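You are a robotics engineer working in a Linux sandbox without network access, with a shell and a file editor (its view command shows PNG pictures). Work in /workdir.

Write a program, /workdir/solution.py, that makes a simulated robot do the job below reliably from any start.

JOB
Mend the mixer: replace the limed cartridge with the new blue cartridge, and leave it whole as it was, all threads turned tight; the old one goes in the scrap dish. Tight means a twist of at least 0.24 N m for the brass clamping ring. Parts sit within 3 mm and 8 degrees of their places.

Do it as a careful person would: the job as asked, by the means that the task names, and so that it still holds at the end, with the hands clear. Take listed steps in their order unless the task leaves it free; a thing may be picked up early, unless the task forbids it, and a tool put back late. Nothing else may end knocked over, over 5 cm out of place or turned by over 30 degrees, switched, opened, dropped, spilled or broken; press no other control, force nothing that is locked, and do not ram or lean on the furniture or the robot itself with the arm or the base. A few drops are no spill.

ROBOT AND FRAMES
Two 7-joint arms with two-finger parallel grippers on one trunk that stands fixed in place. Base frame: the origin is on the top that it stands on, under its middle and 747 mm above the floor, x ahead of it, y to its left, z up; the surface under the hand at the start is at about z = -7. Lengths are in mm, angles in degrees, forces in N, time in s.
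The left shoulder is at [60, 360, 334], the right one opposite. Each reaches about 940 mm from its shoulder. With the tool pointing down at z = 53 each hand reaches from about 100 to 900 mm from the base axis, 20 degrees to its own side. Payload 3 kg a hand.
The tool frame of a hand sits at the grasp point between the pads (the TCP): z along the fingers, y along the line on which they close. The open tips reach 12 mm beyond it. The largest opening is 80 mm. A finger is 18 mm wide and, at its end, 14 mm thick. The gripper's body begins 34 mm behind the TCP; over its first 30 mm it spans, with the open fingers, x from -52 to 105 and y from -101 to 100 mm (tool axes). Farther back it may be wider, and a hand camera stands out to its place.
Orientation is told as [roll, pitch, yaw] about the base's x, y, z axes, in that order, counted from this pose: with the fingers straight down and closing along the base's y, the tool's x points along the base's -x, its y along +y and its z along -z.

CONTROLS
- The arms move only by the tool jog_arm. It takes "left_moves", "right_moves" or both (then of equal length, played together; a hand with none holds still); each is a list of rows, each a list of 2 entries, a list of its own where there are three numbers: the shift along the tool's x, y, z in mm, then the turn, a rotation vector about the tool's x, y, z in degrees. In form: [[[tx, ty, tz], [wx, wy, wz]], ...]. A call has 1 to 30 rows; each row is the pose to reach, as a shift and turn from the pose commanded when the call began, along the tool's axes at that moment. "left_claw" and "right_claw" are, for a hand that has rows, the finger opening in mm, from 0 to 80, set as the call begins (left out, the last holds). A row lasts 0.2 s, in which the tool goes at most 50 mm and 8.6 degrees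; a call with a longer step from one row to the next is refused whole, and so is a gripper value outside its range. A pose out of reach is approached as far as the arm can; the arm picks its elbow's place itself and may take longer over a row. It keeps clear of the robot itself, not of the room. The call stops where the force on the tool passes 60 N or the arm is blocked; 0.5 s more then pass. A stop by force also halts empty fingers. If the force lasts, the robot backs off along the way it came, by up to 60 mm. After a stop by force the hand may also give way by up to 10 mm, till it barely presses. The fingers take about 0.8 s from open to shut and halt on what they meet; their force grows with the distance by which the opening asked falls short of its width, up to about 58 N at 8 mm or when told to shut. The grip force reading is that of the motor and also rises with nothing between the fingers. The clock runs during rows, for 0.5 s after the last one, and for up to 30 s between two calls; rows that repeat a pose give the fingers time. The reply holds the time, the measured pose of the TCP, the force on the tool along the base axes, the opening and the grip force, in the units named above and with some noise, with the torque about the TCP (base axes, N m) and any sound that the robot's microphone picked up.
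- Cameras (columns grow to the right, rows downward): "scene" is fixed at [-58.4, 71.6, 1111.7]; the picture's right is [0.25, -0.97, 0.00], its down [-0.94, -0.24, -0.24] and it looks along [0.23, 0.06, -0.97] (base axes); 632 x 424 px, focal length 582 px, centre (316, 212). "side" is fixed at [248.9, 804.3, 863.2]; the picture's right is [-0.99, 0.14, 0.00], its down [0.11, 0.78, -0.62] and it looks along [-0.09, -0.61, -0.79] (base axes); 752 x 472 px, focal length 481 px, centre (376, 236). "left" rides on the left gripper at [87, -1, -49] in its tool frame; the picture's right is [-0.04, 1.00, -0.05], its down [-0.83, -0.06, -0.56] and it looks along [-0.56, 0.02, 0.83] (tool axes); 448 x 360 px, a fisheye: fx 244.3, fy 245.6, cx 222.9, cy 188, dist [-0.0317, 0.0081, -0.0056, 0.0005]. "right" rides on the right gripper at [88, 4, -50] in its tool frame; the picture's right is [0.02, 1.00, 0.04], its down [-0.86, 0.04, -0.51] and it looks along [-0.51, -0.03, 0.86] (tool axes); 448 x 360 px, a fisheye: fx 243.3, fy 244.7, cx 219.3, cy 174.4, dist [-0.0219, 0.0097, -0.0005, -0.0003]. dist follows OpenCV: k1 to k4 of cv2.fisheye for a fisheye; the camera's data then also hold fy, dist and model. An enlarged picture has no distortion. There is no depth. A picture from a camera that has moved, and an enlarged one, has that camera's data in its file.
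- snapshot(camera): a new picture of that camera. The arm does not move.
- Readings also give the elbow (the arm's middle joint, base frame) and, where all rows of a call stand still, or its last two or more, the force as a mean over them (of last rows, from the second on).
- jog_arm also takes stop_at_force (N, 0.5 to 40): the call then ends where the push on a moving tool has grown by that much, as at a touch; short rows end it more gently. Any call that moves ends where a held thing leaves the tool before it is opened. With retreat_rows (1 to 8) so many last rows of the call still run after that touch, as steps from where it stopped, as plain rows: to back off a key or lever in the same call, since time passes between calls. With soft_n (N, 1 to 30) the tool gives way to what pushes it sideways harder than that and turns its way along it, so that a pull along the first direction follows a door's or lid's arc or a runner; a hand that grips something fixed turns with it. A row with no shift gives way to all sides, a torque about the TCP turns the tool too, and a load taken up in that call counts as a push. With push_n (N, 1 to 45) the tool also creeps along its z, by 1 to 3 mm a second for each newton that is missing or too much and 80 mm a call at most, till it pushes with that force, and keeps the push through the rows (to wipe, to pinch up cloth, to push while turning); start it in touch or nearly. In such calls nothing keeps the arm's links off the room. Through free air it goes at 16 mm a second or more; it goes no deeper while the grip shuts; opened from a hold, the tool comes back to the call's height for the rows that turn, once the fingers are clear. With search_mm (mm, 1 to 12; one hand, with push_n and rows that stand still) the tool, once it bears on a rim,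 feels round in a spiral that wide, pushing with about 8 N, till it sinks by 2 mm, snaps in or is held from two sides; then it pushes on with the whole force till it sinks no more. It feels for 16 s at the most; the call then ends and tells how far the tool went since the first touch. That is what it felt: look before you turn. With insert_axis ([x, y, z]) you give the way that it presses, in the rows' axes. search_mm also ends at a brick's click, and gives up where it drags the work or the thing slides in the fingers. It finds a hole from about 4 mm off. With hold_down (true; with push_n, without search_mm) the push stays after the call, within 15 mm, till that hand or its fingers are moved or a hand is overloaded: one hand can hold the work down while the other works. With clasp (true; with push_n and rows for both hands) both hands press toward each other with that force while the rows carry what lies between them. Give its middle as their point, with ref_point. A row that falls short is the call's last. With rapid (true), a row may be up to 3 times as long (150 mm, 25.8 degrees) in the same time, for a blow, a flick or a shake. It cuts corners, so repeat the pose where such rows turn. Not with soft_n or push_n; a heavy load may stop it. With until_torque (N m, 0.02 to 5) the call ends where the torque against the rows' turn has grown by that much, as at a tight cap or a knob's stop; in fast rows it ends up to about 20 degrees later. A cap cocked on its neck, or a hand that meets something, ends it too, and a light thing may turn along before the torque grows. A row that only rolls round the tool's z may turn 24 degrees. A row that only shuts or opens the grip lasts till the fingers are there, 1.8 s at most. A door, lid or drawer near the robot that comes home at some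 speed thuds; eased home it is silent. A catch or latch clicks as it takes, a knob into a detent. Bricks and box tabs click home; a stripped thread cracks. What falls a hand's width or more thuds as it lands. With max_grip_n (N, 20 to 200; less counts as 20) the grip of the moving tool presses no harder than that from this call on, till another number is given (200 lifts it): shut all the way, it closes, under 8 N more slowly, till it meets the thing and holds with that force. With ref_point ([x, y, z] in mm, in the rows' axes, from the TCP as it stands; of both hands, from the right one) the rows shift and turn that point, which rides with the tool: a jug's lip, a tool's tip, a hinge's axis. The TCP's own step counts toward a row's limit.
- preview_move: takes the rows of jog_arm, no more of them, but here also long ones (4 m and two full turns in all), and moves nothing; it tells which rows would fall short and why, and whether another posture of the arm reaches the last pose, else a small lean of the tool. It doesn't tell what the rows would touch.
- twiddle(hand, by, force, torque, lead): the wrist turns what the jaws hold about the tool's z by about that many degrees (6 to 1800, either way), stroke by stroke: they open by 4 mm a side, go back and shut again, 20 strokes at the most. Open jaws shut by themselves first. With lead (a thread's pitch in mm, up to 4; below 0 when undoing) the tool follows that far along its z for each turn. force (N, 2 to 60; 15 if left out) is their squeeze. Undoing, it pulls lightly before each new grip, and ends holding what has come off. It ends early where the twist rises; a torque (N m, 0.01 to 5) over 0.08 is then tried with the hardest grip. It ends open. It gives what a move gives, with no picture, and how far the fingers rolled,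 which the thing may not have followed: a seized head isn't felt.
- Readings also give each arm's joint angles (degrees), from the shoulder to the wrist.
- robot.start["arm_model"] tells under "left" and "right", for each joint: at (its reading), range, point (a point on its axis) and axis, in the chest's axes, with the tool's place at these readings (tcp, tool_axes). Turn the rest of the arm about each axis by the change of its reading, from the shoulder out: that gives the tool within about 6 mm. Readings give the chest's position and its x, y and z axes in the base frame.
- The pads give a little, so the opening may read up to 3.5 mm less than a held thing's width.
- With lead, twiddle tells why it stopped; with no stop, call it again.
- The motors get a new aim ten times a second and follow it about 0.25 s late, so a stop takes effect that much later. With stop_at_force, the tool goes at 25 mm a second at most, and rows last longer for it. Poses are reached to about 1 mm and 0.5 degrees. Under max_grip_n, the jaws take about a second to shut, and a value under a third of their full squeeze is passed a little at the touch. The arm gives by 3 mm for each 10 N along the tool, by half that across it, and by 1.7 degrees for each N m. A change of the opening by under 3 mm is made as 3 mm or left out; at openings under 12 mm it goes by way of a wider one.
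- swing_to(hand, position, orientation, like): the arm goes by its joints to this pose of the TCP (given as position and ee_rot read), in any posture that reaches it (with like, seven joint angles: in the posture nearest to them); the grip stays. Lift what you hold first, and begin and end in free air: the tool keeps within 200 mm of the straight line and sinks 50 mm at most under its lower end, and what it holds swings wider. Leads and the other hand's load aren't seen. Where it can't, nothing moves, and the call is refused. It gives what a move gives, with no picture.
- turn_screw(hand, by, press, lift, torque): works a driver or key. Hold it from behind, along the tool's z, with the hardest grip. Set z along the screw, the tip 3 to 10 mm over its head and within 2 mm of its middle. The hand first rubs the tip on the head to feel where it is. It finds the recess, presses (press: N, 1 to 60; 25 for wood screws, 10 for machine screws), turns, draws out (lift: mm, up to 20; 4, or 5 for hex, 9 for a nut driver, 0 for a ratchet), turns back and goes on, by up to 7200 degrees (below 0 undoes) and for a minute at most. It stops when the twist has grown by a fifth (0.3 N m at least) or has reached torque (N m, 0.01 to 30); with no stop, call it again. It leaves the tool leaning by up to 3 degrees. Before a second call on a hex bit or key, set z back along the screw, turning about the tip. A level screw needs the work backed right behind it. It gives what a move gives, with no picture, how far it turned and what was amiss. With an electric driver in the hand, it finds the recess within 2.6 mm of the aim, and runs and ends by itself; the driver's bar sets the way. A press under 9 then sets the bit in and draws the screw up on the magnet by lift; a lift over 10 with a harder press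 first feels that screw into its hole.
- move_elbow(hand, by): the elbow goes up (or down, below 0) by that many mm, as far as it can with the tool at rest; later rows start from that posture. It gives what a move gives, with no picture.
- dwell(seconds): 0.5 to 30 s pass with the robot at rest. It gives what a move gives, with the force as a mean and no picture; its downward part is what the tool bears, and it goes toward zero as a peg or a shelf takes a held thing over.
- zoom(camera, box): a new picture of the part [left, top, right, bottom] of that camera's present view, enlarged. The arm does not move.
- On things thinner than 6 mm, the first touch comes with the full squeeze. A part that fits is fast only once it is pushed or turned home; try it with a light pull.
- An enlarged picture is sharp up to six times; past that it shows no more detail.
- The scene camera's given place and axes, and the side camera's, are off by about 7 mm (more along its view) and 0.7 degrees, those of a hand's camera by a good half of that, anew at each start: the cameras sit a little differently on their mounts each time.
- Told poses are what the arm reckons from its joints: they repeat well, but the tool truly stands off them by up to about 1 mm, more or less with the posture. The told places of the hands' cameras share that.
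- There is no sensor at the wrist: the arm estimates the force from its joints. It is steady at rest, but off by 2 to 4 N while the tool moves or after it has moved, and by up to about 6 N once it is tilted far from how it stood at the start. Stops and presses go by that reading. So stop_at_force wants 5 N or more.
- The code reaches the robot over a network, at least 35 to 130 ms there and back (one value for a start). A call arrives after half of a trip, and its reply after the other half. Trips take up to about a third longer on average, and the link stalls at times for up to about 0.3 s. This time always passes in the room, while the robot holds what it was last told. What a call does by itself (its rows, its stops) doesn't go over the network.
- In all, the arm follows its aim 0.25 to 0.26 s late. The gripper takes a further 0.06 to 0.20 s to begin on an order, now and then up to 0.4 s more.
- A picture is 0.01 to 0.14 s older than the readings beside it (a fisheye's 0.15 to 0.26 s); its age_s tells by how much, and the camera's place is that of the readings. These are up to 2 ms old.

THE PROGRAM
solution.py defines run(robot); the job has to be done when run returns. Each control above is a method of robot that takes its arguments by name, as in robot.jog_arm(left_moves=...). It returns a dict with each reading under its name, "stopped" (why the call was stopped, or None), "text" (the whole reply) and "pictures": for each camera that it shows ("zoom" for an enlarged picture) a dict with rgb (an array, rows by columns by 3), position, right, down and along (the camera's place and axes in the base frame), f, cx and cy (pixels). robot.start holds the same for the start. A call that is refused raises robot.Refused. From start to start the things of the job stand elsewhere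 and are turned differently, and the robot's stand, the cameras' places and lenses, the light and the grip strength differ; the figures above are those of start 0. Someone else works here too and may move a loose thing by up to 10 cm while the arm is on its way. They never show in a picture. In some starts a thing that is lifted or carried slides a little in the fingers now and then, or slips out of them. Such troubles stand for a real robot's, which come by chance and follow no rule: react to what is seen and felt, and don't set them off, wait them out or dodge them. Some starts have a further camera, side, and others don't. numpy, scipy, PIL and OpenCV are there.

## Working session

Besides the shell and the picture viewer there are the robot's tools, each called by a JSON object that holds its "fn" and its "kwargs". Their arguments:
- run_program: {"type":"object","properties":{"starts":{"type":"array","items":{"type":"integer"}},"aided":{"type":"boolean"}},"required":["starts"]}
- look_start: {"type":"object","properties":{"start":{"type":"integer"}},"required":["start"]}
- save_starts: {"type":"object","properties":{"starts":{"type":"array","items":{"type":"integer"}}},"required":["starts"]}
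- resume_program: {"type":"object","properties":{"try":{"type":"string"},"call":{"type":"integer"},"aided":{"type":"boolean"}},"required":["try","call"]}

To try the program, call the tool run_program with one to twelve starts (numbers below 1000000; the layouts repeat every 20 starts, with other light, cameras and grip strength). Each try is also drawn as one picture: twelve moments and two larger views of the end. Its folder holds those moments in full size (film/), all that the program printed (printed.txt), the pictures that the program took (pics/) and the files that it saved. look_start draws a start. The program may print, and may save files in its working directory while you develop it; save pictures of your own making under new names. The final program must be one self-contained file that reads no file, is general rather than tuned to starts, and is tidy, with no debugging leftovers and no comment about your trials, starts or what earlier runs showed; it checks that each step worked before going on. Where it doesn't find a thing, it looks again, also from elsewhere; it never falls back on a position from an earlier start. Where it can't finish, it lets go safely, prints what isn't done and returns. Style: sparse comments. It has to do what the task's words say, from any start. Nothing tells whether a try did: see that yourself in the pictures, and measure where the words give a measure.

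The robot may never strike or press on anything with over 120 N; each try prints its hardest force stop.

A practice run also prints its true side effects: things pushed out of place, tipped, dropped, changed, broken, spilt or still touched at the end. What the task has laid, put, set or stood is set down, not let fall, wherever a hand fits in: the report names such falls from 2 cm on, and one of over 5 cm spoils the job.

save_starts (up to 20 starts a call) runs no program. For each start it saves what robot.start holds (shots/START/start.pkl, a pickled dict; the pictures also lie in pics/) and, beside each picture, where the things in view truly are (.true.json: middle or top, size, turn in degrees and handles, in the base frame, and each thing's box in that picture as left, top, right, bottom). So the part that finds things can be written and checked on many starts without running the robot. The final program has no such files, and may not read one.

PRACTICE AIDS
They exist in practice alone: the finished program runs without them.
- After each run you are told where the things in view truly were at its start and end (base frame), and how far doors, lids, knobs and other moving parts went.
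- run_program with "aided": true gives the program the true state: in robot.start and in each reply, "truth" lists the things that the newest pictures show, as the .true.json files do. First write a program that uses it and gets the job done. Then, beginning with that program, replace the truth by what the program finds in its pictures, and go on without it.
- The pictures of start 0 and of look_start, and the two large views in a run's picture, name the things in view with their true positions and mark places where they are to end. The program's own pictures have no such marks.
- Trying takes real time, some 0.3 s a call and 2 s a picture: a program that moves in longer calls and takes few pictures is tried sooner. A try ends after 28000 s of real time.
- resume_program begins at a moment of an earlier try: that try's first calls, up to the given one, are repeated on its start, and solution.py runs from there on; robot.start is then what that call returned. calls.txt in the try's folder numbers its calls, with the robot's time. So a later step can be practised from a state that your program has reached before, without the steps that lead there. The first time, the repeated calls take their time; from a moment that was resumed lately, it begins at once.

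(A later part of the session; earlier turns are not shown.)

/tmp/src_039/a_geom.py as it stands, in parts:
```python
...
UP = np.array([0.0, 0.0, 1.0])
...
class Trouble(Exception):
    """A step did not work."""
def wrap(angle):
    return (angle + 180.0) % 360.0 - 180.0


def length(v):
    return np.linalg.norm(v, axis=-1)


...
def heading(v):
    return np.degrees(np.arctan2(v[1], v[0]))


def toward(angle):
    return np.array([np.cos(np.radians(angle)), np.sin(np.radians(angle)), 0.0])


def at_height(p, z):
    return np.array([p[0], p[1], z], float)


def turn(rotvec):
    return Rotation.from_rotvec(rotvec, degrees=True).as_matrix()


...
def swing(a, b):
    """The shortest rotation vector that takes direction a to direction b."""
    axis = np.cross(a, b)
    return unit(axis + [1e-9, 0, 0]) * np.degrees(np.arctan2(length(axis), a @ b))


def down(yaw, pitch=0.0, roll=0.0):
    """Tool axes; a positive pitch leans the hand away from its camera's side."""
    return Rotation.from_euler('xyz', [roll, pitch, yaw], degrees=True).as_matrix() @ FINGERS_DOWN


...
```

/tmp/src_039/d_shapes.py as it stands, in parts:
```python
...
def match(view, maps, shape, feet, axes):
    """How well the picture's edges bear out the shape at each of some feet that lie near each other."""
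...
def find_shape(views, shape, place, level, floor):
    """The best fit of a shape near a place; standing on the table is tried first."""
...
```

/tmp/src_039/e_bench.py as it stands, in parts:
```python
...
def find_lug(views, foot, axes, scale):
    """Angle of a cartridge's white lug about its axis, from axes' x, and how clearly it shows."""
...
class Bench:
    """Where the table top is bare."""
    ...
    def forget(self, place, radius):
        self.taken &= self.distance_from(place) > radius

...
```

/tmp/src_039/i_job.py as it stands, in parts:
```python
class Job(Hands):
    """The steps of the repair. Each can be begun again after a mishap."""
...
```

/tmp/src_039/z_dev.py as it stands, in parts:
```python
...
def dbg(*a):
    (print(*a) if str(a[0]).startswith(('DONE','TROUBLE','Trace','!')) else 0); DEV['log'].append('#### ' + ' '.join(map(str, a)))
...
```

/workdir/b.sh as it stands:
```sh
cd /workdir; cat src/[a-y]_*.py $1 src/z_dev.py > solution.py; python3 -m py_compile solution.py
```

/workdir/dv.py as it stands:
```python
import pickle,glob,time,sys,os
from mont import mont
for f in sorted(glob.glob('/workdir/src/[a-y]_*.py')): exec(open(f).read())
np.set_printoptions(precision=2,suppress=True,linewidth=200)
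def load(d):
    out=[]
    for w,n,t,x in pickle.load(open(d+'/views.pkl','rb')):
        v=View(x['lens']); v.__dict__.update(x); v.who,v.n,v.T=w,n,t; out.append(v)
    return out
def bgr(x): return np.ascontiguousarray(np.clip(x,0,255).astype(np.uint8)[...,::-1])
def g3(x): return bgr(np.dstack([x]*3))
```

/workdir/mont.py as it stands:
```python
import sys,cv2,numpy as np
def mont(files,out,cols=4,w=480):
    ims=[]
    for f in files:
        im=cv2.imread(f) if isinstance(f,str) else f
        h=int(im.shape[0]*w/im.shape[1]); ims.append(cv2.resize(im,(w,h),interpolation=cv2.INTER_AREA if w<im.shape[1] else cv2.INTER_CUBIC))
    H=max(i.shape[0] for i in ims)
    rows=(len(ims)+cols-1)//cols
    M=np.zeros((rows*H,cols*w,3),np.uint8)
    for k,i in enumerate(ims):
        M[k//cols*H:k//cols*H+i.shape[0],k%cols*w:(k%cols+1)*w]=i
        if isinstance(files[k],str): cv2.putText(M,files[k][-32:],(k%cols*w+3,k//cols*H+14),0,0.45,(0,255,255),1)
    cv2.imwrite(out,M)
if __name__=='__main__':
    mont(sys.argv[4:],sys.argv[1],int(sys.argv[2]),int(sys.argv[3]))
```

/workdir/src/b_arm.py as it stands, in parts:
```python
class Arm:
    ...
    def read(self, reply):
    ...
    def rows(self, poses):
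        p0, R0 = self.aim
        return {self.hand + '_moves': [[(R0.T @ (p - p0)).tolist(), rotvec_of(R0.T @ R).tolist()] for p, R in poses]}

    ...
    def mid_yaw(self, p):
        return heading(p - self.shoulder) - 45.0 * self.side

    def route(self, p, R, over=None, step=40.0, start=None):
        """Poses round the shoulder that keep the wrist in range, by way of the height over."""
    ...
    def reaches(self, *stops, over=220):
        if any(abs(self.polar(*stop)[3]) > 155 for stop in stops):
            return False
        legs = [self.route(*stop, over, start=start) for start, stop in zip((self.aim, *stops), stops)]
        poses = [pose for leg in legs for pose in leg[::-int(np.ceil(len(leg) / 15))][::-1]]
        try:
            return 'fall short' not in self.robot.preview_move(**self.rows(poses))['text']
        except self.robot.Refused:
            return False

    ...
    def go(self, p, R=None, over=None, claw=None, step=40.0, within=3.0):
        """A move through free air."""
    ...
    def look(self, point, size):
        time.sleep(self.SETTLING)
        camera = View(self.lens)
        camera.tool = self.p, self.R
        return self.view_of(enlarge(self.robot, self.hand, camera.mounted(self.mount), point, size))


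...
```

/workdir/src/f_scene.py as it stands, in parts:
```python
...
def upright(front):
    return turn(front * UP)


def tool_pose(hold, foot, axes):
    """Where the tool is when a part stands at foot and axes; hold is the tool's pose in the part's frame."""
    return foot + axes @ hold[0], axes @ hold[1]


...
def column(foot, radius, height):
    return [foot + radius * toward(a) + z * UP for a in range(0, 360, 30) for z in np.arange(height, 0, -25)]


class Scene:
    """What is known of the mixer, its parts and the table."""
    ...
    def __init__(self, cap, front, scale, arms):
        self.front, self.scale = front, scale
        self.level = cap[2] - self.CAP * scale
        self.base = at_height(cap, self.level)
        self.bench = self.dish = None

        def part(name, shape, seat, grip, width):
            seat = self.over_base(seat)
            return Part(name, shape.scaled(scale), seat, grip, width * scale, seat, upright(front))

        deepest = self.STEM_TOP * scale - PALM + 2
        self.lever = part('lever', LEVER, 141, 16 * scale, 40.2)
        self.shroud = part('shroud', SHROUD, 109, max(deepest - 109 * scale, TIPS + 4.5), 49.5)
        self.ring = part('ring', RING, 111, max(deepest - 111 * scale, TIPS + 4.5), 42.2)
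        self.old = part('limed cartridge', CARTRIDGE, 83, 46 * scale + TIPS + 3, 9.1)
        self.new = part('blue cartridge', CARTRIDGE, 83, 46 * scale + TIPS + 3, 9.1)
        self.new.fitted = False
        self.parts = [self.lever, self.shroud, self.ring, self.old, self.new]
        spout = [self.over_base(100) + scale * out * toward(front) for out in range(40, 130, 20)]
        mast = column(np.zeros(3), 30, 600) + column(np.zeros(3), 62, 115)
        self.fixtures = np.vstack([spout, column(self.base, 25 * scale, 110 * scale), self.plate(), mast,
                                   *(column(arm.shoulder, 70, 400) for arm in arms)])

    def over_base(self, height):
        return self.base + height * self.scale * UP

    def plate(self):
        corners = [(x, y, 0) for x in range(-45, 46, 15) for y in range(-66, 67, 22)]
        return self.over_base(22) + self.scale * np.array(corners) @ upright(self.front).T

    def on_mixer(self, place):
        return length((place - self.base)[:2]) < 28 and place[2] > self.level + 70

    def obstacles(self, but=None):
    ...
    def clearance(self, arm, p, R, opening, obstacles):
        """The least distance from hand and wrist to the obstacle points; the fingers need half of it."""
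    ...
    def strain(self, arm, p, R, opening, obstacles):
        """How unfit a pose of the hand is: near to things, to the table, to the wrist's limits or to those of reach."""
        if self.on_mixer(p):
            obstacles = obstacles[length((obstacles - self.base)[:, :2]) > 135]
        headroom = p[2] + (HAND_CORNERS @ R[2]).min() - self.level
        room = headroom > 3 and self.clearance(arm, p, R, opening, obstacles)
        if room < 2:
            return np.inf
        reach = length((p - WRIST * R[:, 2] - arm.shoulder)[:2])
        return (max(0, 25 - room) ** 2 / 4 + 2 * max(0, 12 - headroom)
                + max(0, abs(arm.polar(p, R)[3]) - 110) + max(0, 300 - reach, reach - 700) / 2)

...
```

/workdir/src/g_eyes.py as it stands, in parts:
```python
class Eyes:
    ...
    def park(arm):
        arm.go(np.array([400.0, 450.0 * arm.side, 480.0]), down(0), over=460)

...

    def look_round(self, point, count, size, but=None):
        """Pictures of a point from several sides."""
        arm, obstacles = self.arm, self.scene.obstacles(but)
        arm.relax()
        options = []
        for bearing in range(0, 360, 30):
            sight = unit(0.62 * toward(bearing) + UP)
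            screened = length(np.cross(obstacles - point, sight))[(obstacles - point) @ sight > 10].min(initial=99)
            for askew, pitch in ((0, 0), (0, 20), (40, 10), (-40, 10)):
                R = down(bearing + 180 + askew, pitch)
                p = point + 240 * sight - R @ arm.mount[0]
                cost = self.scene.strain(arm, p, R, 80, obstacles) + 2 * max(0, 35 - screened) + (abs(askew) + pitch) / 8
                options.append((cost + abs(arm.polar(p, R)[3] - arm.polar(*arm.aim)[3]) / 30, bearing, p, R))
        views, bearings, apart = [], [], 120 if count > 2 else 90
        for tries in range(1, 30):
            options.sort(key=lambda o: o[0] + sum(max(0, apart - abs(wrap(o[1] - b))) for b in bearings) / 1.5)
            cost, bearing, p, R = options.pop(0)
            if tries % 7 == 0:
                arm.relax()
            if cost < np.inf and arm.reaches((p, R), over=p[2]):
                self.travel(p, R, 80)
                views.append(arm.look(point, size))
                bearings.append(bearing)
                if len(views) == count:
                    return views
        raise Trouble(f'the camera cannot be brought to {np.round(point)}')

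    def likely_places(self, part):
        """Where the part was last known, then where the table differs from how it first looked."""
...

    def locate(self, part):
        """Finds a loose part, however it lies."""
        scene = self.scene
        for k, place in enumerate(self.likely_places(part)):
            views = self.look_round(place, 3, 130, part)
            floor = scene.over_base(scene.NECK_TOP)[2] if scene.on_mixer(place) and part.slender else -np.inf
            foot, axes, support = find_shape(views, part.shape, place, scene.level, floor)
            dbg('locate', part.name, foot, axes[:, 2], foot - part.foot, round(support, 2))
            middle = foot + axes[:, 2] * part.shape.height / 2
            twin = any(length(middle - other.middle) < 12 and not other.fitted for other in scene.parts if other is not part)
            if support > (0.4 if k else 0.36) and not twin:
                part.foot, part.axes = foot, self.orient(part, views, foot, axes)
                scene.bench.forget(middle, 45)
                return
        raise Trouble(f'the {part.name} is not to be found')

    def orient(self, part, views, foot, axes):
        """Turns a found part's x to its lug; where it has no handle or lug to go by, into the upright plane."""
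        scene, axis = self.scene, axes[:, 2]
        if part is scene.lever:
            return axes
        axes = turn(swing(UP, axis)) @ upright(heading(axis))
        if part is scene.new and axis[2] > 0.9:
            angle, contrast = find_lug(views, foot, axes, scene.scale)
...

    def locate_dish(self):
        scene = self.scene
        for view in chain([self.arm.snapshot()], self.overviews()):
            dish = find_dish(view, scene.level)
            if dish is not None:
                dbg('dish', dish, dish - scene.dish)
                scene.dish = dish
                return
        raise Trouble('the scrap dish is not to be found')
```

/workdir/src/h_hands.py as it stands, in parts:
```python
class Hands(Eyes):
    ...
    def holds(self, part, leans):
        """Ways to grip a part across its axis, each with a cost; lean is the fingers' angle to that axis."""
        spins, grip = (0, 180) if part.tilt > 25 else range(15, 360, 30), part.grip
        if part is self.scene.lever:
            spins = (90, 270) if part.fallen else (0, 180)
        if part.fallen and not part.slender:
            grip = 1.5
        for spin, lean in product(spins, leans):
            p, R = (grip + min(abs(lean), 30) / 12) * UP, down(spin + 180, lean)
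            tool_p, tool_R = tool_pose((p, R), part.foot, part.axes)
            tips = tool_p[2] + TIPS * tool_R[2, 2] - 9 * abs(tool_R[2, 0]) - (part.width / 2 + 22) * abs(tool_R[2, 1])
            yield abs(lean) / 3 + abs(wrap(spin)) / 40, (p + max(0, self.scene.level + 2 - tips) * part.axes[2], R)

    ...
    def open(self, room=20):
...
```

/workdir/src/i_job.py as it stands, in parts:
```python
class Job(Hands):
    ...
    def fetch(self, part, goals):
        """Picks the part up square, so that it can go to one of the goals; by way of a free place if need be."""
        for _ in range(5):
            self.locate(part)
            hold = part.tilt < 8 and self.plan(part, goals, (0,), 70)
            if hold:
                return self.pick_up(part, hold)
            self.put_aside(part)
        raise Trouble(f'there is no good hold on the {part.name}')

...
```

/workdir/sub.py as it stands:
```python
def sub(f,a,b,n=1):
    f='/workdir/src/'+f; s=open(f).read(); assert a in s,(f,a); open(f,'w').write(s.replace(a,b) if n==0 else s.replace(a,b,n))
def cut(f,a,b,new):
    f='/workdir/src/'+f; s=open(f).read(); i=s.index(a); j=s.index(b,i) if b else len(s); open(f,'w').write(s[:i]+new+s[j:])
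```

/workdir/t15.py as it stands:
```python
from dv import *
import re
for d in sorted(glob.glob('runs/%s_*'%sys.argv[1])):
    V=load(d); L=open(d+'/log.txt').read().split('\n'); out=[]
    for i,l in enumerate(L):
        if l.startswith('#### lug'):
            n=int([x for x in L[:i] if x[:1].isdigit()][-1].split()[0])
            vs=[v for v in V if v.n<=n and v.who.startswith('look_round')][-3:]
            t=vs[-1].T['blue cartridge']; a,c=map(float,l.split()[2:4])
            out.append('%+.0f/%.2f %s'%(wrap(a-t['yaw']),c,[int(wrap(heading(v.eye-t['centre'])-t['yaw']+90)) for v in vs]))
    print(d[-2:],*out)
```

```bash
cd /workdir && python3 t15.py 037; python3 t15.py 041; grep -A3 "locate blue" runs/041_start47/log.txt | head -8 | cut -c1-200
```

```text
34 -4/0.41 [-51, -171, 100]
35 +4/0.71 [141, 29, -156] -1/0.89 [26, 146, -153] +3/0.66 [-152, 89, -32]
36 +2/0.37 [170, 50, -99] +3/0.30 [63, -177, -57]
37 -3/0.68 [28, -88, 121]
38 -0/0.63 [-139, -19, 43] -2/0.44 [-61, 178, 29]
39 +1/0.98 [121, 2, -150] +1/0.62 [121, -119, 31]
40 -0/1.10 [-168, -13, 74]
41 +5/0.44 [136, -105, 48] +3/0.64 [154, 33, -115]
31 -1/0.95 [-156, 85, -6]
42
43 -142/0.09 [160, -82, 102] +2/0.30 [-70, 50, -161]
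44 -1/0.31 [-45, -163, 77]
45 +1/0.86 [-125, -2, 116] -0/0.68 [-27, 93, -147]
46 -1/0.99 [13, -75, 135] -0/1.04 [-121, 0, 120]
47 +5/0.33 [-91, 151, 63] -32/0.22 [151, -90, 121] -31/0.23 [151, -89, -179] -32/0.24 [-179, -90, 151]
48 +1/0.74 [-143, -25, 98] -0/0.66 [-27, -148, 63]
49 -1/0.34 [-161, -42, 141] -1/0.46 [-30, -150, 90]
50 -1/0.94 [14, -106, 133]
52 +1/0.48 [162, -75, 45]
53 -1/0.59 [-33, -152, 89] -2/0.62 [-62, 178, 28]
#### locate blue cartridge [143.1 138.1  -9.3] [0. 0. 1.] [-0.9  3.1  1.1] 0.54
#### lug -145.6 0.33
#### ! put in the blue cartridge: the hand cannot get at the blue cartridge
180 open<recover<attempt jog_arm r t269.2 {'right_claw': 80.0} p[88.7, 133.2, 145.5] [0.0, 20.1, 0.1] F[-1.7, -1.4, 0.2] Tz-0.07 w79.9/0.1 q[95, 11, -13, 135, 34, 42, 55]  
--
#### locate blue cartridge [142.9 138.   -9.4] [0. 0. 1.] [-0.2 -0.1 -0.1] 0.55
#### lug 177.0 0.22
#### ! put in the blue cartridge: the hand cannot get at the blue cartridge
```

View /workdir/runs/041_start47/film.png

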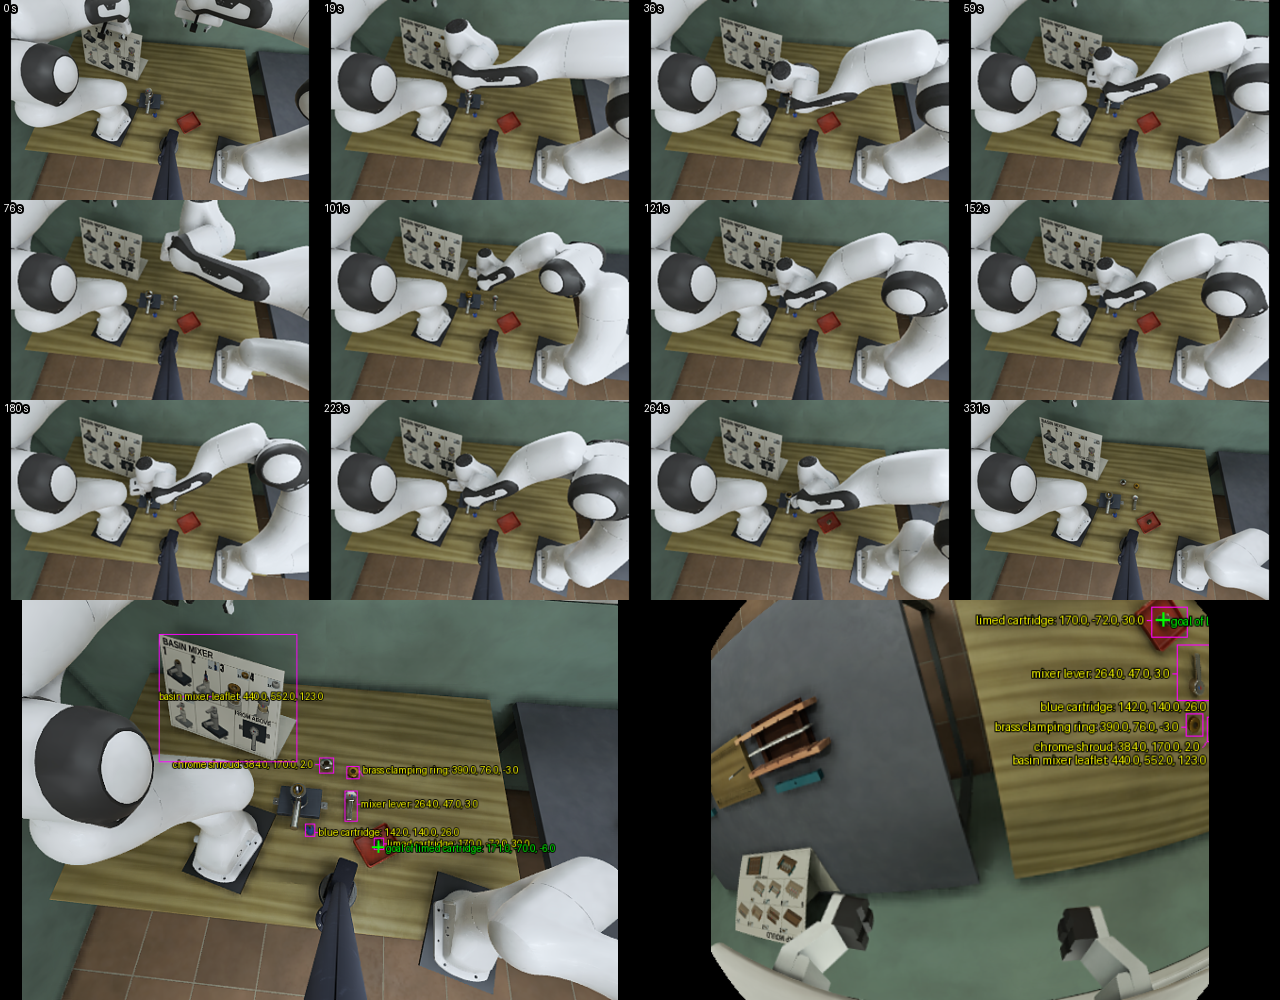

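```bash
cd /workdir && cat > sc.py <<'E'
from dv import *
class A(Arm):
    def __init__(s,side):
        s.side=side; s.shoulder=np.array([60.,360*side,0]); s.aim=(np.array([300.,0,300]),down(0))
def rebuild(d,call=10**9):
    V=load('runs/'+d); L=open('runs/'+d+'/log.txt').read()
    import re
    c=[float(x) for x in re.search(r'#### cap \[(.*)\] (\S+) (\S+)',L).expand(r'\1 \2 \3').split()]
    ov=[v for v in V if v.who.startswith('overviews')][:3]; fixed=[v for v in V if v.who.startswith('scene_view')][0]
    arm=A(-1); sc=Scene(np.array(c[:3]),c[3],c[4],(arm,A(1)))
    T0=V[8].T; T=[v for v in V if v.n<=call][-1].T
    sc.bench=Bench(ov+[fixed],sc.level); sc.dish=at_height(T['scrap dish']['top'],sc.level)
    for place, radius in ((sc.base, 115), (sc.dish, 88), (np.array(T0['blue cartridge']['centre']), 45)): sc.bench.forget(place, radius)
    for p,n in zip(sc.parts,('mixer lever','chrome shroud','brass clamping ring','limed cartridge','blue cartridge')):
        if n in T and T[n]['centre'][2]<70:
            p.foot=at_height(T[n]['centre'],sc.level); p.axes=upright(T[n]['yaw']-90); p.fitted=False
            if p is sc.lever: p.foot=p.foot-33*sc.scale*p.axes[:,0]
    h=Job.__new__(Job); h.arm,h.scene=arm,sc
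    return h,sc,arm,V
E
cat > t14.py <<'E'
from sc import *
h,sc,arm,V=rebuild('041_start47'); part=sc.new
ob=sc.obstacles(part)
for nm,o in (('all',ob),('fix',sc.fixtures),('bench',sc.bench.obstacles())):
  for lean in (0,25,-25,40):
    print(nm,lean,[round(sc.clearance(arm,*tool_pose(hold,part.foot,part.axes),29,o)) for c,hold in h.holds(part,(lean,))])
cv2.imwrite('/tmp/b.png',cv2.resize(sc.bench.taken.T[::-1,::-1].astype(np.uint8)*255,None,fx=2,fy=2,interpolation=0))
E
python3 t14.py
```

```text
all 0 [-5, -5, -5, -5, -5, -5, -5, -5, -5, -5, -5, -5]
all 25 [0, 0, 0, 0, 0, 0, 0, 0, -37, -35, -50, -23]
all -25 [0, 0, -37, -35, -50, -23, 0, 0, 0, 0, 0, 0]
all 40 [0, 0, 0, 0, 0, 0, 0, 0, -45, -37, -36, -11]
fix 0 [-5, -5, -5, -5, -5, -5, -5, -5, -5, -5, -5, -5]
fix 25 [0, 0, 0, 0, 0, 0, 0, 0, -37, -34, -50, -23]
fix -25 [0, 0, -37, -34, -50, -23, 0, 0, 0, 0, 0, 0]
fix 40 [0, 0, 0, 0, 0, 0, 0, 0, -45, -37, -36, -11]
bench 0 [41, 37, 42, 40, 53, 53, 53, 37, 42, 40, 40, 39]
bench 25 [57, 56, 42, 28, 42, 67, 44, 28, 0, -35, -25, 13]
bench -25 [19, 28, 0, -35, -25, 13, 57, 56, 42, 28, 21, 11]
bench 40 [64, 68, 43, 19, 1, 20, 1, 22, -27, -27, -23, 7]
```

View /tmp/b.png

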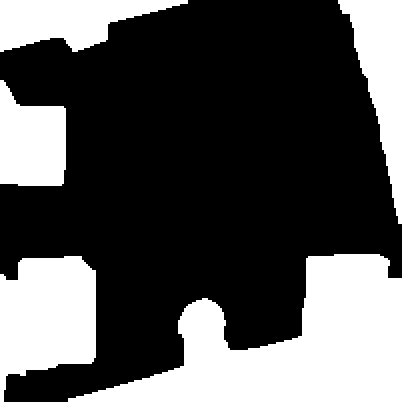

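```bash
cd /workdir; grep -h "fall short" runs/*/log.txt runs/*/printed.txt | sed 's/.*fall short: //; s/row [0-9, ]*//g' | cut -c1-70 | sort | uniq -c | sort -rn | head -12
cat > e.py <<'E'
def dev_run(robot):
    j=Job(robot); a=j.arm
    for x in (j.helper,a): j.park(x)
    p=np.array([250,140,300.]); a.go(p,down(a.mid_yaw(p)))
    for y in (140,100,180):
      for x in (150,135,120,105,90,75,60):
        q=np.array([x,y,150.])
        r=robot.preview_move(**a.rows(a.route(q,down(a.mid_yaw(q)-100))))
        print(x,y,r['text'][:200].replace('\n',' '))
E
sh b.sh e.py
```

```text
     11 (: the arm would meet the robot's body; short by 9.0 mm and 1.0 degree
     10 (: the arm would meet the robot's body; short by 12.0 mm and 2.0 degre
     10 (: joint 2, 7 at its end (1 is at the shoulder); short by 1.0 mm and 7
      9 (: the arm would meet the robot's body; short by 17.0 mm and 2.0 degre
      9 (: joint 3, 7 at its end (1 is at the shoulder); short by 2.0 mm and 1
      9 (: joint 2, 7 at its end (1 is at the shoulder); short by 7.0 mm and 1
      8 (: joint 2, 7 at its end (1 is at the shoulder); short by 2.0 mm and 6
      8 (: joint 2, 7 at its end (1 is at the shoulder); short by 1.0 mm and 6
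      7 (: joint 2, 7 at its end (1 is at the shoulder); short by 1.0 mm and 5
      7 (: joint 2, 4 at its end (1 is at the shoulder); short by 35.0 mm and 
      6 (: joint 2, 7 at its end (1 is at the shoulder); short by 1.0 mm and 4
      4 (: the arm would meet the robot's body; short by 1.0 mm and 54.0 degre
```

{"fn": "run_program", "kwargs": {"starts": [49], "aided": true}}

```text
start 49: the program ran to its end; ended at 13 s after 24 calls; force stops 0; side effects: none; picture: runs/052_start49/film.png
truly, at the start (base frame, mm): blue cartridge middle [333.0, 15.0, 34.0], turned 160.0 degrees; chrome shroud middle [279.0, -79.0, 112.0], turned -102.0 degrees; mixer lever middle [248.0, -73.0, 144.0], turned -102.0 degrees; scrap dish top [76.0, -157.0, 1.0], turned -166.0 degrees; basin mixer leaflet middle [626.0, 84.0, 140.0], turned -87.0 degrees
truly, at the end (base frame, mm): blue cartridge middle [333.0, 15.0, 34.0], turned 160.0 degrees; chrome shroud middle [279.0, -79.0, 112.0], turned -102.0 degrees; mixer lever middle [248.0, -73.0, 144.0], turned -102.0 degrees; scrap dish top [76.0, -157.0, 1.0], turned -166.0 degrees; basin mixer leaflet middle [626.0, 84.0, 140.0], turned -87.0 degrees
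150 140 every row is in reach
135 140 every row is in reach
120 140 every row is in reach
105 140 every row is in reach
90 140 every row is in reach
75 140 every row is in reach
60 140 every row is in reach
150 100 every row is in reach
135 100 every row is in reach
120 100 every row is in reach
105 100 every row is in reach
90 100 every row is in reach
75 100 every row is in reach
60 100 right hand would fall short: row 10 (row 10: the arm would meet the robot's body; short by 15.0 mm and 5.0 degrees; no clear posture reaches the last pose from here; it does with the tool turned by [-
150 180 every row is in reach
135 180 every row is in reach
120 180 every row is in reach
105 180 every row is in reach
90 180 right hand would fall short: row 8, 9, 10, 11, 12 (row 8: the arm would meet the other arm; short by 9.0 mm and 3.0 degrees; another posture of the arm reaches the last pose)
75 180 right hand would fall short: row 8, 9, 10, 11, 12 (row 8: the arm would meet the other arm; short by 19.0 mm and 6.0 degrees; no clear posture reaches the last pose from here; it does with the tool tu
60 180 right hand would fall short: row 8, 9, 10, 11, 12 (row 8: the arm would meet the other arm; short by 24.0 mm and 8.0 degrees; no clear posture reaches the last pose from here; it does with the tool tu
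calls 24 time 10.9
```

```bash
cd /workdir && python3 - <<'E'
from sub import *
cut('f_scene.py',"        mast = column(","    def over_base","""        self.fixtures = np.vstack([spout, column(self.base, 25 * scale, 110 * scale), self.plate()])
        self.own_body = np.vstack([column(np.zeros(3), 30, 600), column(np.zeros(3), 62, 115),
                                   *(column(arm.shoulder, 70, 400) for arm in arms)])

""")
sub('f_scene.py',"""        return (max(0, 25 - room) ** 2 / 4 + 2 * max(0, 12 - headroom)
""","""        own_room = self.clearance(arm, p, R, opening, self.own_body)
        return (max(0, 25 - room) ** 2 / 4 + 2 * max(0, 12 - headroom) + 1.5 * max(0, 20 - own_room)
""")
sub('b_arm.py',"> 155 for","> 148 for")
cut('h_hands.py',"        spins, grip = ","            tool_p, tool_R","""        spins, grips = (0, 180) if part.tilt > 25 else range(15, 360, 30), [part.grip]
        if part is self.scene.lever:
            spins = (90, 270) if part.fallen else (0, 180)
        if part.slender and not part.fallen:
            grips.append(part.grip + 9)
        if part.fallen and not part.slender:
            grips = [1.5]
        for spin, lean, grip in product(spins, leans, grips):
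            p, R = (grip + min(abs(lean), 30) / 12) * UP, down(spin + 180, lean)
""")
sub('h_hands.py',"""            yield abs(lean) / 3 + abs(wrap(spin)) / 40, (p""","""            cost = abs(lean) / 3 + abs(wrap(spin)) / 40 + 2 * (grip - grips[0])
            yield cost, (p""")
sub('h_hands.py',"[:30]:","[:40]:")
cut('g_eyes.py',"    def locate(self","    def locate_dish",'''    def locate(self, part):
        """Finds a loose part, however it lies; False if its lug does not show clearly."""
        scene = self.scene
        for k, place in enumerate(self.likely_places(part)):
            views = self.look_round(place, 4 if part is scene.new else 3, part)
            floor = scene.over_base(scene.NECK_TOP)[2] if scene.on_mixer(place) and part.slender else -np.inf
            foot, axes, support = find_shape(views, part.shape, place, scene.level, floor)
            dbg('locate', part.name, foot, axes[:, 2], foot - part.foot, round(support, 2))
            middle = foot + axes[:, 2] * part.shape.height / 2
            twin = any(length(middle - other.middle) < 12 and not other.fitted for other in scene.parts if other is not part)
            if support > (0.4 if k else 0.36) and not twin:
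                break
        else:
            raise Trouble(f'the {part.name} is not to be found')
        scene.bench.forget(middle, 45)
        if part is not scene.lever:
            axes = turn(swing(UP, axes[:, 2])) @ upright(heading(axes[:, 2]))
        lug, contrast = find_lug(views, foot, axes, scene.scale) if part is scene.new and axes[2, 2] > 0.9 else (0, 1)
        dbg('lug', round(wrap(heading(axes[:, 2]) + lug + 90), 1), round(contrast, 2)) if lug else 0
        part.foot, part.axes = foot, axes @ upright(lug)
        return contrast > 0.28

''')
sub('g_eyes.py',"def look_round(self, point, count, size, but=None):","def look_round(self, point, count, but):")
sub('g_eyes.py',"views, bearings, apart = [], [], 120 if count > 2 else 90","views, bearings, apart = [], [], 360 / count")
sub('g_eyes.py',"views.append(arm.look(point, size))","views.append(arm.look(point, 130))")
sub('i_job.py',"""        for _ in range(5):
            self.locate(part)
            hold = part.tilt < 8 and""","""        for again in range(5):
            hold = (self.locate(part) or again) and part.tilt < 8 and""")
E
sh b.sh; grep -n "look_round" src/*.py | cut -c1-120
```

```text
src/g_eyes.py:96:    def look_round(self, point, count, but):
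src/g_eyes.py:140:            views = self.look_round(place, 4 if part is scene.new else 3, part)
```

{"fn": "run_program", "kwargs": {"starts": [42,43,44,47,54,55,56,57,58,59,60,61], "aided": true}}

```text
start 42: the program ran to its end; ended at 560 s after 396 calls; force stops 0; side effects: none; picture: runs/053_start42/film.png
truly, at the start (base frame, mm): blue cartridge middle [105.0, 138.0, 28.0], turned -75.0 degrees; chrome shroud middle [265.0, 206.0, 111.0], turned -82.0 degrees; mixer lever middle [232.0, 201.0, 145.0], turned -82.0 degrees; scrap dish top [211.0, -18.0, -6.0], turned -132.0 degrees; basin mixer leaflet middle [512.0, 592.0, 114.0], turned -67.0 degrees
truly, at the end (base frame, mm): blue cartridge middle [264.0, 206.0, 112.0], turned -82.0 degrees; chrome shroud middle [265.0, 206.0, 111.0], turned -60.0 degrees; mixer lever middle [232.0, 202.0, 145.0], turned -83.0 degrees; limed cartridge middle [209.0, -18.0, 32.0], turned -89.0 degrees; scrap dish top [211.0, -18.0, -6.0], turned -132.0 degrees; basin mixer leaflet middle [512.0, 592.0, 114.0], turned -67.0 degrees
DONE
calls 396 time 560.4

start 43: the program ran to its end; ended at 736 s after 422 calls; force stops 0; side effects: none; picture: runs/053_start43/film.png
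truly, at the start (base frame, mm): blue cartridge middle [342.0, 18.0, 32.0], turned -160.0 degrees; chrome shroud middle [302.0, 125.0, 106.0], turned -93.0 degrees; mixer lever middle [272.0, 126.0, 136.0], turned -93.0 degrees; scrap dish top [208.0, -175.0, 2.0], turned -99.0 degrees; basin mixer leaflet middle [605.0, 282.0, 127.0], turned -113.0 degrees
truly, at the end (base frame, mm): blue cartridge middle [301.0, 125.0, 106.0], turned -91.0 degrees; chrome shroud middle [302.0, 125.0, 106.0], turned -73.0 degrees; mixer lever middle [272.0, 127.0, 136.0], turned -94.0 degrees; limed cartridge middle [208.0, -175.0, 36.0], turned -103.0 degrees; scrap dish top [208.0, -175.0, 2.0], turned -99.0 degrees
! take off the shroud: the right hand was stopped in row 18 (right hand): the held thing left the tool; the commanded pose is now the measured one
DONE
calls 422 time 735.6

start 44: the program ran to its end; ended at 516 s after 325 calls; force stops 0; side effects: none; picture: runs/053_start44/film.png
truly, at the start (base frame, mm): blue cartridge middle [244.0, 48.0, 34.0], turned 164.0 degrees; chrome shroud middle [304.0, 216.0, 115.0], turned -87.0 degrees; mixer lever middle [271.0, 214.0, 148.0], turned -87.0 degrees; scrap dish top [257.0, -73.0, 0.0], turned -105.0 degrees; basin mixer leaflet middle [621.0, 606.0, 128.0], turned -103.0 degrees
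truly, at the end (base frame, mm): blue cartridge middle [303.0, 216.0, 115.0], turned -87.0 degrees; brass clamping ring middle [304.0, 216.0, 112.0], turned -43.0 degrees; chrome shroud middle [304.0, 216.0, 115.0], turned -92.0 degrees; mixer lever middle [271.0, 215.0, 148.0], turned -88.0 degrees; limed cartridge middle [254.0, -73.0, 38.0], turned -104.0 degrees; scrap dish top [257.0, -73.0, 0.0], turned -105.0 degrees
DONE
calls 325 time 516.2

start 47: the program ran to its end; ended at 609 s after 409 calls; force stops 0; side effects: none; picture: runs/053_start47/film.png
truly, at the start (base frame, mm): blue cartridge middle [142.0, 140.0, 26.0], turned -151.0 degrees; chrome shroud middle [222.0, 204.0, 104.0], turned -76.0 degrees; mixer lever middle [192.0, 196.0, 136.0], turned -76.0 degrees; scrap dish top [171.0, -70.0, -6.0], turned -42.0 degrees; basin mixer leaflet middle [440.0, 552.0, 123.0], turned -91.0 degrees
truly, at the end (base frame, mm): blue cartridge middle [221.0, 203.0, 104.0], turned -81.0 degrees; chrome shroud middle [222.0, 204.0, 104.0], turned -60.0 degrees; mixer lever middle [192.0, 196.0, 136.0], turned -76.0 degrees; limed cartridge middle [171.0, -72.0, 30.0], turned -74.0 degrees; scrap dish top [171.0, -70.0, -6.0], turned -42.0 degrees; basin mixer leaflet middle [440.0, 552.0, 123.0], turned -91.0 degrees
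DONE
calls 409 time 608.6

start 54: the program ran to its end; ended at 576 s after 375 calls; force stops 0; side effects: none; picture: runs/053_start54/film.png
truly, at the start (base frame, mm): blue cartridge middle [246.0, 14.0, 31.0], turned 141.0 degrees; chrome shroud middle [249.0, 159.0, 110.0], turned -78.0 degrees; mixer lever middle [218.0, 152.0, 141.0], turned -78.0 degrees; scrap dish top [141.0, -28.0, -1.0], turned -2.0 degrees; basin mixer leaflet middle [484.0, 434.0, 134.0], turned -82.0 degrees
truly, at the end (base frame, mm): blue cartridge middle [247.0, 158.0, 110.0], turned -80.0 degrees; chrome shroud middle [249.0, 159.0, 110.0], turned -59.0 degrees; mixer lever middle [218.0, 152.0, 141.0], turned -78.0 degrees; limed cartridge middle [140.0, -30.0, 35.0], turned 31.0 degrees; scrap dish top [141.0, -28.0, -1.0], turned -2.0 degrees; basin mixer leaflet middle [482.0, 434.0, 134.0], turned -83.0 degrees
DONE
calls 375 time 575.6

start 55: the program ran to its end; ended at 462 s after 288 calls; force stops 0; side effects: none; picture: runs/053_start55/film.png
truly, at the start (base frame, mm): blue cartridge middle [244.0, 220.0, 34.0], turned -56.0 degrees; chrome shroud middle [302.0, 143.0, 113.0], turned -85.0 degrees; mixer lever middle [270.0, 140.0, 146.0], turned -85.0 degrees; scrap dish top [128.0, -185.0, 1.0], turned -125.0 degrees; basin mixer leaflet middle [570.0, 455.0, 134.0], turned -80.0 degrees
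truly, at the end (base frame, mm): blue cartridge middle [415.0, 40.0, 10.0], turned -119.0 degrees; brass clamping ring middle [446.0, 0.0, 3.0], turned -163.0 degrees; chrome shroud middle [460.0, 95.0, 9.0], turned -90.0 degrees; mixer lever middle [318.0, -18.0, 10.0], turned -85.0 degrees; limed cartridge middle [125.0, -187.0, 38.0], turned -74.0 degrees; scrap dish top [128.0, -185.0, 1.0], turned -125.0 degrees; basin mixer leaflet middle [570.0, 455.0, 134.0], turned -80.0 degrees
! put in the blue cartridge: the right hand was stopped in row 16 (right hand): the held thing left the tool; the commanded pose is now the measured one
! put in the blue cartridge: the hand cannot get at the blue cartridge
! put in the blue cartridge: the hand cannot get at the blue cartridge
! put in the blue cartridge: the hand cannot get at the blue cartridge
TROUBLE Not done: put in the blue cartridge
calls 288 time 462.4

start 56: the program ran to its end; ended at 565 s after 395 calls; force stops 0; side effects: none; picture: runs/053_start56/film.png
truly, at the start (base frame, mm): blue cartridge middle [216.0, -183.0, 35.0], turned -141.0 degrees; chrome shroud middle [294.0, 3.0, 118.0], turned -83.0 degrees; mixer lever middle [260.0, -1.0, 151.0], turned -83.0 degrees; scrap dish top [114.0, -98.0, 1.0], turned -179.0 degrees; basin mixer leaflet middle [550.0, 327.0, 122.0], turned -62.0 degrees
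truly, at the end (base frame, mm): blue cartridge middle [292.0, 3.0, 118.0], turned -83.0 degrees; chrome shroud middle [294.0, 3.0, 118.0], turned -90.0 degrees; mixer lever middle [260.0, -1.0, 151.0], turned -82.0 degrees; limed cartridge middle [113.0, -100.0, 39.0], turned 2.0 degrees; scrap dish top [114.0, -98.0, 1.0], turned -179.0 degrees; basin mixer leaflet middle [550.0, 327.0, 122.0], turned -62.0 degrees
DONE
calls 395 time 565.3

start 57: the program ran to its end; ended at 523 s after 346 calls; force stops 0; side effects: none; picture: runs/053_start57/film.png
truly, at the start (base frame, mm): blue cartridge middle [391.0, -10.0, 35.0], turned -31.0 degrees; chrome shroud middle [250.0, 28.0, 110.0], turned -76.0 degrees; mixer lever middle [220.0, 21.0, 141.0], turned -76.0 degrees; scrap dish top [226.0, -147.0, 3.0], turned -54.0 degrees; basin mixer leaflet middle [508.0, 320.0, 140.0], turned -85.0 degrees
truly, at the end (base frame, mm): blue cartridge middle [248.0, 28.0, 110.0], turned -73.0 degrees; chrome shroud middle [250.0, 28.0, 110.0], turned -90.0 degrees; mixer lever middle [220.0, 21.0, 141.0], turned -76.0 degrees; limed cartridge middle [224.0, -147.0, 38.0], turned -89.0 degrees; scrap dish top [226.0, -147.0, 3.0], turned -54.0 degrees; basin mixer leaflet middle [508.0, 320.0, 140.0], turned -85.0 degrees
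DONE
calls 346 time 523.3

start 58: the program ran to its end; ended at 573 s after 375 calls; force stops 0; side effects: none; picture: runs/053_start58/film.png
truly, at the start (base frame, mm): blue cartridge middle [315.0, 83.0, 35.0], turned 138.0 degrees; chrome shroud middle [234.0, 79.0, 119.0], turned -80.0 degrees; mixer lever middle [201.0, 73.0, 152.0], turned -80.0 degrees; scrap dish top [208.0, -132.0, 1.0], turned -31.0 degrees; basin mixer leaflet middle [460.0, 337.0, 137.0], turned -77.0 degrees
truly, at the end (base frame, mm): blue cartridge middle [233.0, 78.0, 119.0], turned -80.0 degrees; chrome shroud middle [234.0, 79.0, 119.0], turned -122.0 degrees; mixer lever middle [201.0, 72.0, 152.0], turned -79.0 degrees; limed cartridge middle [206.0, -132.0, 39.0], turned -89.0 degrees; scrap dish top [208.0, -132.0, 1.0], turned -31.0 degrees; basin mixer leaflet middle [458.0, 343.0, 137.0], turned -77.0 degrees
DONE
calls 375 time 573.0

start 59: the program ran to its end; ended at 640 s after 398 calls; force stops 0; side effects: none; picture: runs/053_start59/film.png
truly, at the start (base frame, mm): blue cartridge middle [153.0, 62.0, 32.0], turned -121.0 degrees; chrome shroud middle [310.0, 47.0, 116.0], turned -83.0 degrees; mixer lever middle [275.0, 43.0, 151.0], turned -83.0 degrees; scrap dish top [412.0, -185.0, -3.0], turned -77.0 degrees; basin mixer leaflet middle [556.0, 479.0, 135.0], turned -83.0 degrees; red scrap dish middle [412.0, -185.0, 4.0], turned -77.0 degrees
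truly, at the end (base frame, mm): blue cartridge middle [308.0, 47.0, 117.0], turned -79.0 degrees; chrome shroud middle [310.0, 47.0, 116.0], turned -90.0 degrees; mixer lever middle [276.0, 42.0, 151.0], turned -82.0 degrees; limed cartridge middle [411.0, -184.0, 36.0], turned -119.0 degrees; scrap dish top [412.0, -185.0, -3.0], turned -77.0 degrees; basin mixer leaflet middle [556.0, 479.0, 135.0], turned -83.0 degrees
DONE
calls 398 time 640.3

start 60: the program ran to its end; ended at 569 s after 370 calls; force stops 0; side effects: none; picture: runs/053_start60/film.png
truly, at the start (base frame, mm): blue cartridge middle [252.0, 161.0, 33.0], turned -74.0 degrees; chrome shroud middle [199.0, 77.0, 119.0], turned -77.0 degrees; mixer lever middle [165.0, 69.0, 153.0], turned -77.0 degrees; scrap dish top [76.0, -139.0, -3.0], turned 13.0 degrees; basin mixer leaflet middle [474.0, 401.0, 122.0], turned -86.0 degrees
truly, at the end (base frame, mm): blue cartridge middle [197.0, 77.0, 119.0], turned -77.0 degrees; chrome shroud middle [199.0, 77.0, 119.0], turned -60.0 degrees; mixer lever middle [165.0, 70.0, 153.0], turned -77.0 degrees; limed cartridge middle [76.0, -140.0, 37.0], turned -90.0 degrees; scrap dish top [76.0, -139.0, -3.0], turned 13.0 degrees; basin mixer leaflet middle [474.0, 401.0, 122.0], turned -86.0 degrees
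DONE
calls 370 time 569.2

start 61: the program ran to its end; ended at 607 s after 389 calls; force stops 0; side effects: none; picture: runs/053_start61/film.png
truly, at the start (base frame, mm): blue cartridge middle [325.0, 117.0, 29.0], turned -107.0 degrees; chrome shroud middle [260.0, 152.0, 105.0], turned -80.0 degrees; mixer lever middle [230.0, 147.0, 135.0], turned -80.0 degrees; scrap dish top [151.0, -195.0, -2.0], turned -88.0 degrees; basin mixer leaflet middle [580.0, 387.0, 126.0], turned -78.0 degrees
truly, at the end (base frame, mm): blue cartridge middle [259.0, 152.0, 105.0], turned -81.0 degrees; chrome shroud middle [260.0, 152.0, 105.0], turned -60.0 degrees; mixer lever middle [230.0, 147.0, 135.0], turned -80.0 degrees; limed cartridge middle [147.0, -197.0, 33.0], turned -75.0 degrees; scrap dish top [151.0, -195.0, -2.0], turned -88.0 degrees; basin mixer leaflet middle [580.0, 387.0, 126.0], turned -78.0 degrees
DONE
calls 389 time 606.7
```

```bash
cd /workdir && for d in runs/041_* runs/053_*; do n=$(grep -c "T basin mixer leaflet" $d/log.txt); [ $n -gt 0 ] && { echo $d; grep -B2 "T basin mixer leaflet" $d/log.txt | cut -c1-210 | head -12; }; done; grep -n "####" runs/053_start55/log.txt | tail -12 | cut -c1-150
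```

```text
runs/041_start43
312 travel<carry<put_on<fit_ring jog_arm r t491.4  p[302.5, 124.3, 171.4] [0.3, -0.1, -161.4] F[-0.1, -1.3, 0.1] Tz0.15 w37.7/35.1 q[46, 13, 17, 128, -6, 40, -131]  
        T brass clamping ring [302.0, 124.0, 163.0] y-100.0 t0 z[157.0, 169.0]
        T basin mixer leaflet [604.0, 289.0, 127.0] y-113.0 t0 z[-2.0, 256.0]
runs/053_start54
#### plan ring 2 [249.  158.2 115.8] [ 0.  0. -1.]
245 travel<take<pick_up<fetch jog_arm r t343.5 {'right_claw': 62.4} p[510.1, 83.8, 65.4] [0.1, -0.2, 104.9] F[0.2, 0.4, -0.2] Tz0.0 w62.1/0.0 q[38, 37, 7, 108, -7, 35, -56]  
        T basin mixer leaflet [482.0, 434.0, 134.0] y-83.0 t0 z[-5.0, 273.0]
runs/053_start58
304 look_round<locate<fetch<put_on preview_move right every row is in reach
305 travel<look_round<locate<fetch jog_arm r t465.4 {'right_claw': 80.0} p[518.4, 40.3, 154.2] [-0.2, 10.0, 140.3] F[-1.3, -3.2, 1.3] Tz0.09 w79.8/0.1 q[17, 26, 28, 114, -32, 45, -76]  
        T basin mixer leaflet [458.0, 343.0, 137.0] y-77.0 t0 z[-3.0, 277.0]
262:#### plan blue cartridge 86 [ 315.  -105.    67.1] [ 0.3  0.3 -0.9]
265:####   still blue cartridge [-0.2 -0.4 -0.2] 0.67
274:####   hold 12 [-1.4  0.2  0.8] [-0.   0.8  0.3] 0.68 0.3
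278:#### ! put in the blue cartridge: the right hand was stopped in row 16 (right hand): the held thing left the tool; the commanded pose is now the m
298:#### locate blue cartridge [344.6 -19.4  -3.5] [0. 0. 1.] [21.2 -0.5 -0. ] 0.21
318:#### locate blue cartridge [384.   59.2   8.9] [ 0.9 -0.5  0. ] [60.6 78.  12.4] 0.47
319:#### ! put in the blue cartridge: the hand cannot get at the blue cartridge
336:#### locate blue cartridge [384.   59.1   9.1] [ 0.9 -0.5  0. ] [ 0.  -0.   0.2] 0.52
337:#### ! put in the blue cartridge: the hand cannot get at the blue cartridge
355:#### locate blue cartridge [384.1  59.3   8.5] [ 0.9 -0.5  0. ] [ 0.   0.2 -0.6] 0.46
356:#### ! put in the blue cartridge: the hand cannot get at the blue cartridge
360:#### TROUBLE Not done: put in the blue cartridge
```

```bash
cd /workdir && cat > t14.py <<'E'
from sc import *
import re
ims=[]
for d,n in (('041_start43',312),('053_start54',245),('053_start58',305)):
    h,sc,arm,V=rebuild(d,n)
    im=g3(sc.bench.taken.T[::-1,::-1].astype(np.uint8)*160); im=cv2.resize(im,None,fx=2,fy=2,interpolation=0)
    def px(p): return int((500-p[1])/2.5),int((800-p[0])/2.5)
    t=V[0].T['basin mixer leaflet']; print(t)
    c=np.array(t['centre']); a=toward(t['yaw']); b=toward(t['yaw']+90); s=t['size']
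    cv2.polylines(im,[np.array([px(c+i*a*s[0]/2+j*b*s[1]/2) for i,j in ((1,1),(1,-1),(-1,-1),(-1,1))])],True,(0,0,255))
    last=None
    for l in open('runs/'+d+'/log.txt'):
        m=re.match(r'(\d+) (\S+) jog_arm r .* p\[(.*?)\] \[(.*?)\]',l)
        if m and n-22<int(m[1])<=n:
            p=np.array(eval(m[3])); r=eval(m[4]); R=down(r[2],r[1],r[0])
            if 'travel' in m[2]:
                print(m[1],m[2][:20],p,r,re.search(r'F\[.*?\]',l)[0])
                cv2.line(im,px(p-100*R[:,1]-40*R[:,2]),px(p+100*R[:,1]-40*R[:,2]),(0,255,0)); cv2.line(im,px(p),px(p+108*R[:,0]-60*R[:,2]),(255,255,0))
    ims.append(im)
cv2.imwrite('/tmp/b.png',np.hstack(ims))
E
python3 t14.py
```

```text
{'name': 'basin mixer leaflet', 'centre': [605.0, 282.0, 127.0], 'size': [409.0, 188.0, 259.0], 'yaw': -113.0, 'tilt': 0, 'foot_top_z': [-2.0, 256.0]}
292 travel<look_round<lo [529.7 -65.7 157.5] (-0.2, 0.1, 0.2) F[-1.0, -1.6, 1.3]
295 travel<look_round<lo [580.  -83.3 156.6] (0.1, 0.3, 119.9) F[-0.6, -1.0, 1.1]
298 travel<look_round<lo [610.5  -2.5 140.8] (-0.1, 9.7, -49.8) F[-3.0, 0.2, 1.4]
305 travel<take<pick_up< [559.3 -63.6  66.4] (0.1, 0.1, 120.1) F[0.2, -1.8, 1.2]
312 travel<carry<put_on< [302.5 124.3 171.4] (0.3, -0.1, -161.4) F[-0.1, -1.3, 0.1]
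{'name': 'basin mixer leaflet', 'centre': [484.0, 434.0, 134.0], 'size': [439.0, 202.0, 278.0], 'yaw': -82.0, 'tilt': 0, 'foot_top_z': [-5.0, 273.0]}
229 travel<look_round<lo [544.7  69.2 154.5] (0.1, 0.0, 150.0) F[-0.4, -0.4, -0.4]
232 travel<look_round<lo [479.9  62.5 154.5] (-0.1, -0.2, 30.2) F[0.8, 0.3, 0.4]
236 travel<look_round<lo [557.1 147.3 139.4] (0.0, 9.9, -50.2) F[0.3, 1.1, 0.5]
245 travel<take<pick_up< [510.1  83.8  65.4] (0.1, -0.2, 104.9) F[0.2, 0.4, -0.2]
{'name': 'basin mixer leaflet', 'centre': [460.0, 337.0, 137.0], 'size': [443.0, 203.0, 280.0], 'yaw': -77.0, 'tilt': 0, 'foot_top_z': [-3.0, 277.0]}
295 travel<look_round<lo [460.7 -49.5 170.3] (-0.1, 0.0, 90.1) F[-1.5, -1.9, 0.3]
298 travel<look_round<lo [426.6  -6.9 170. ] (-0.1, 0.2, -29.7) F[-3.2, -2.4, -1.0]
305 travel<look_round<lo [518.4  40.3 154.2] (-0.2, 10.0, 140.3) F[-1.3, -3.2, 1.3]
```

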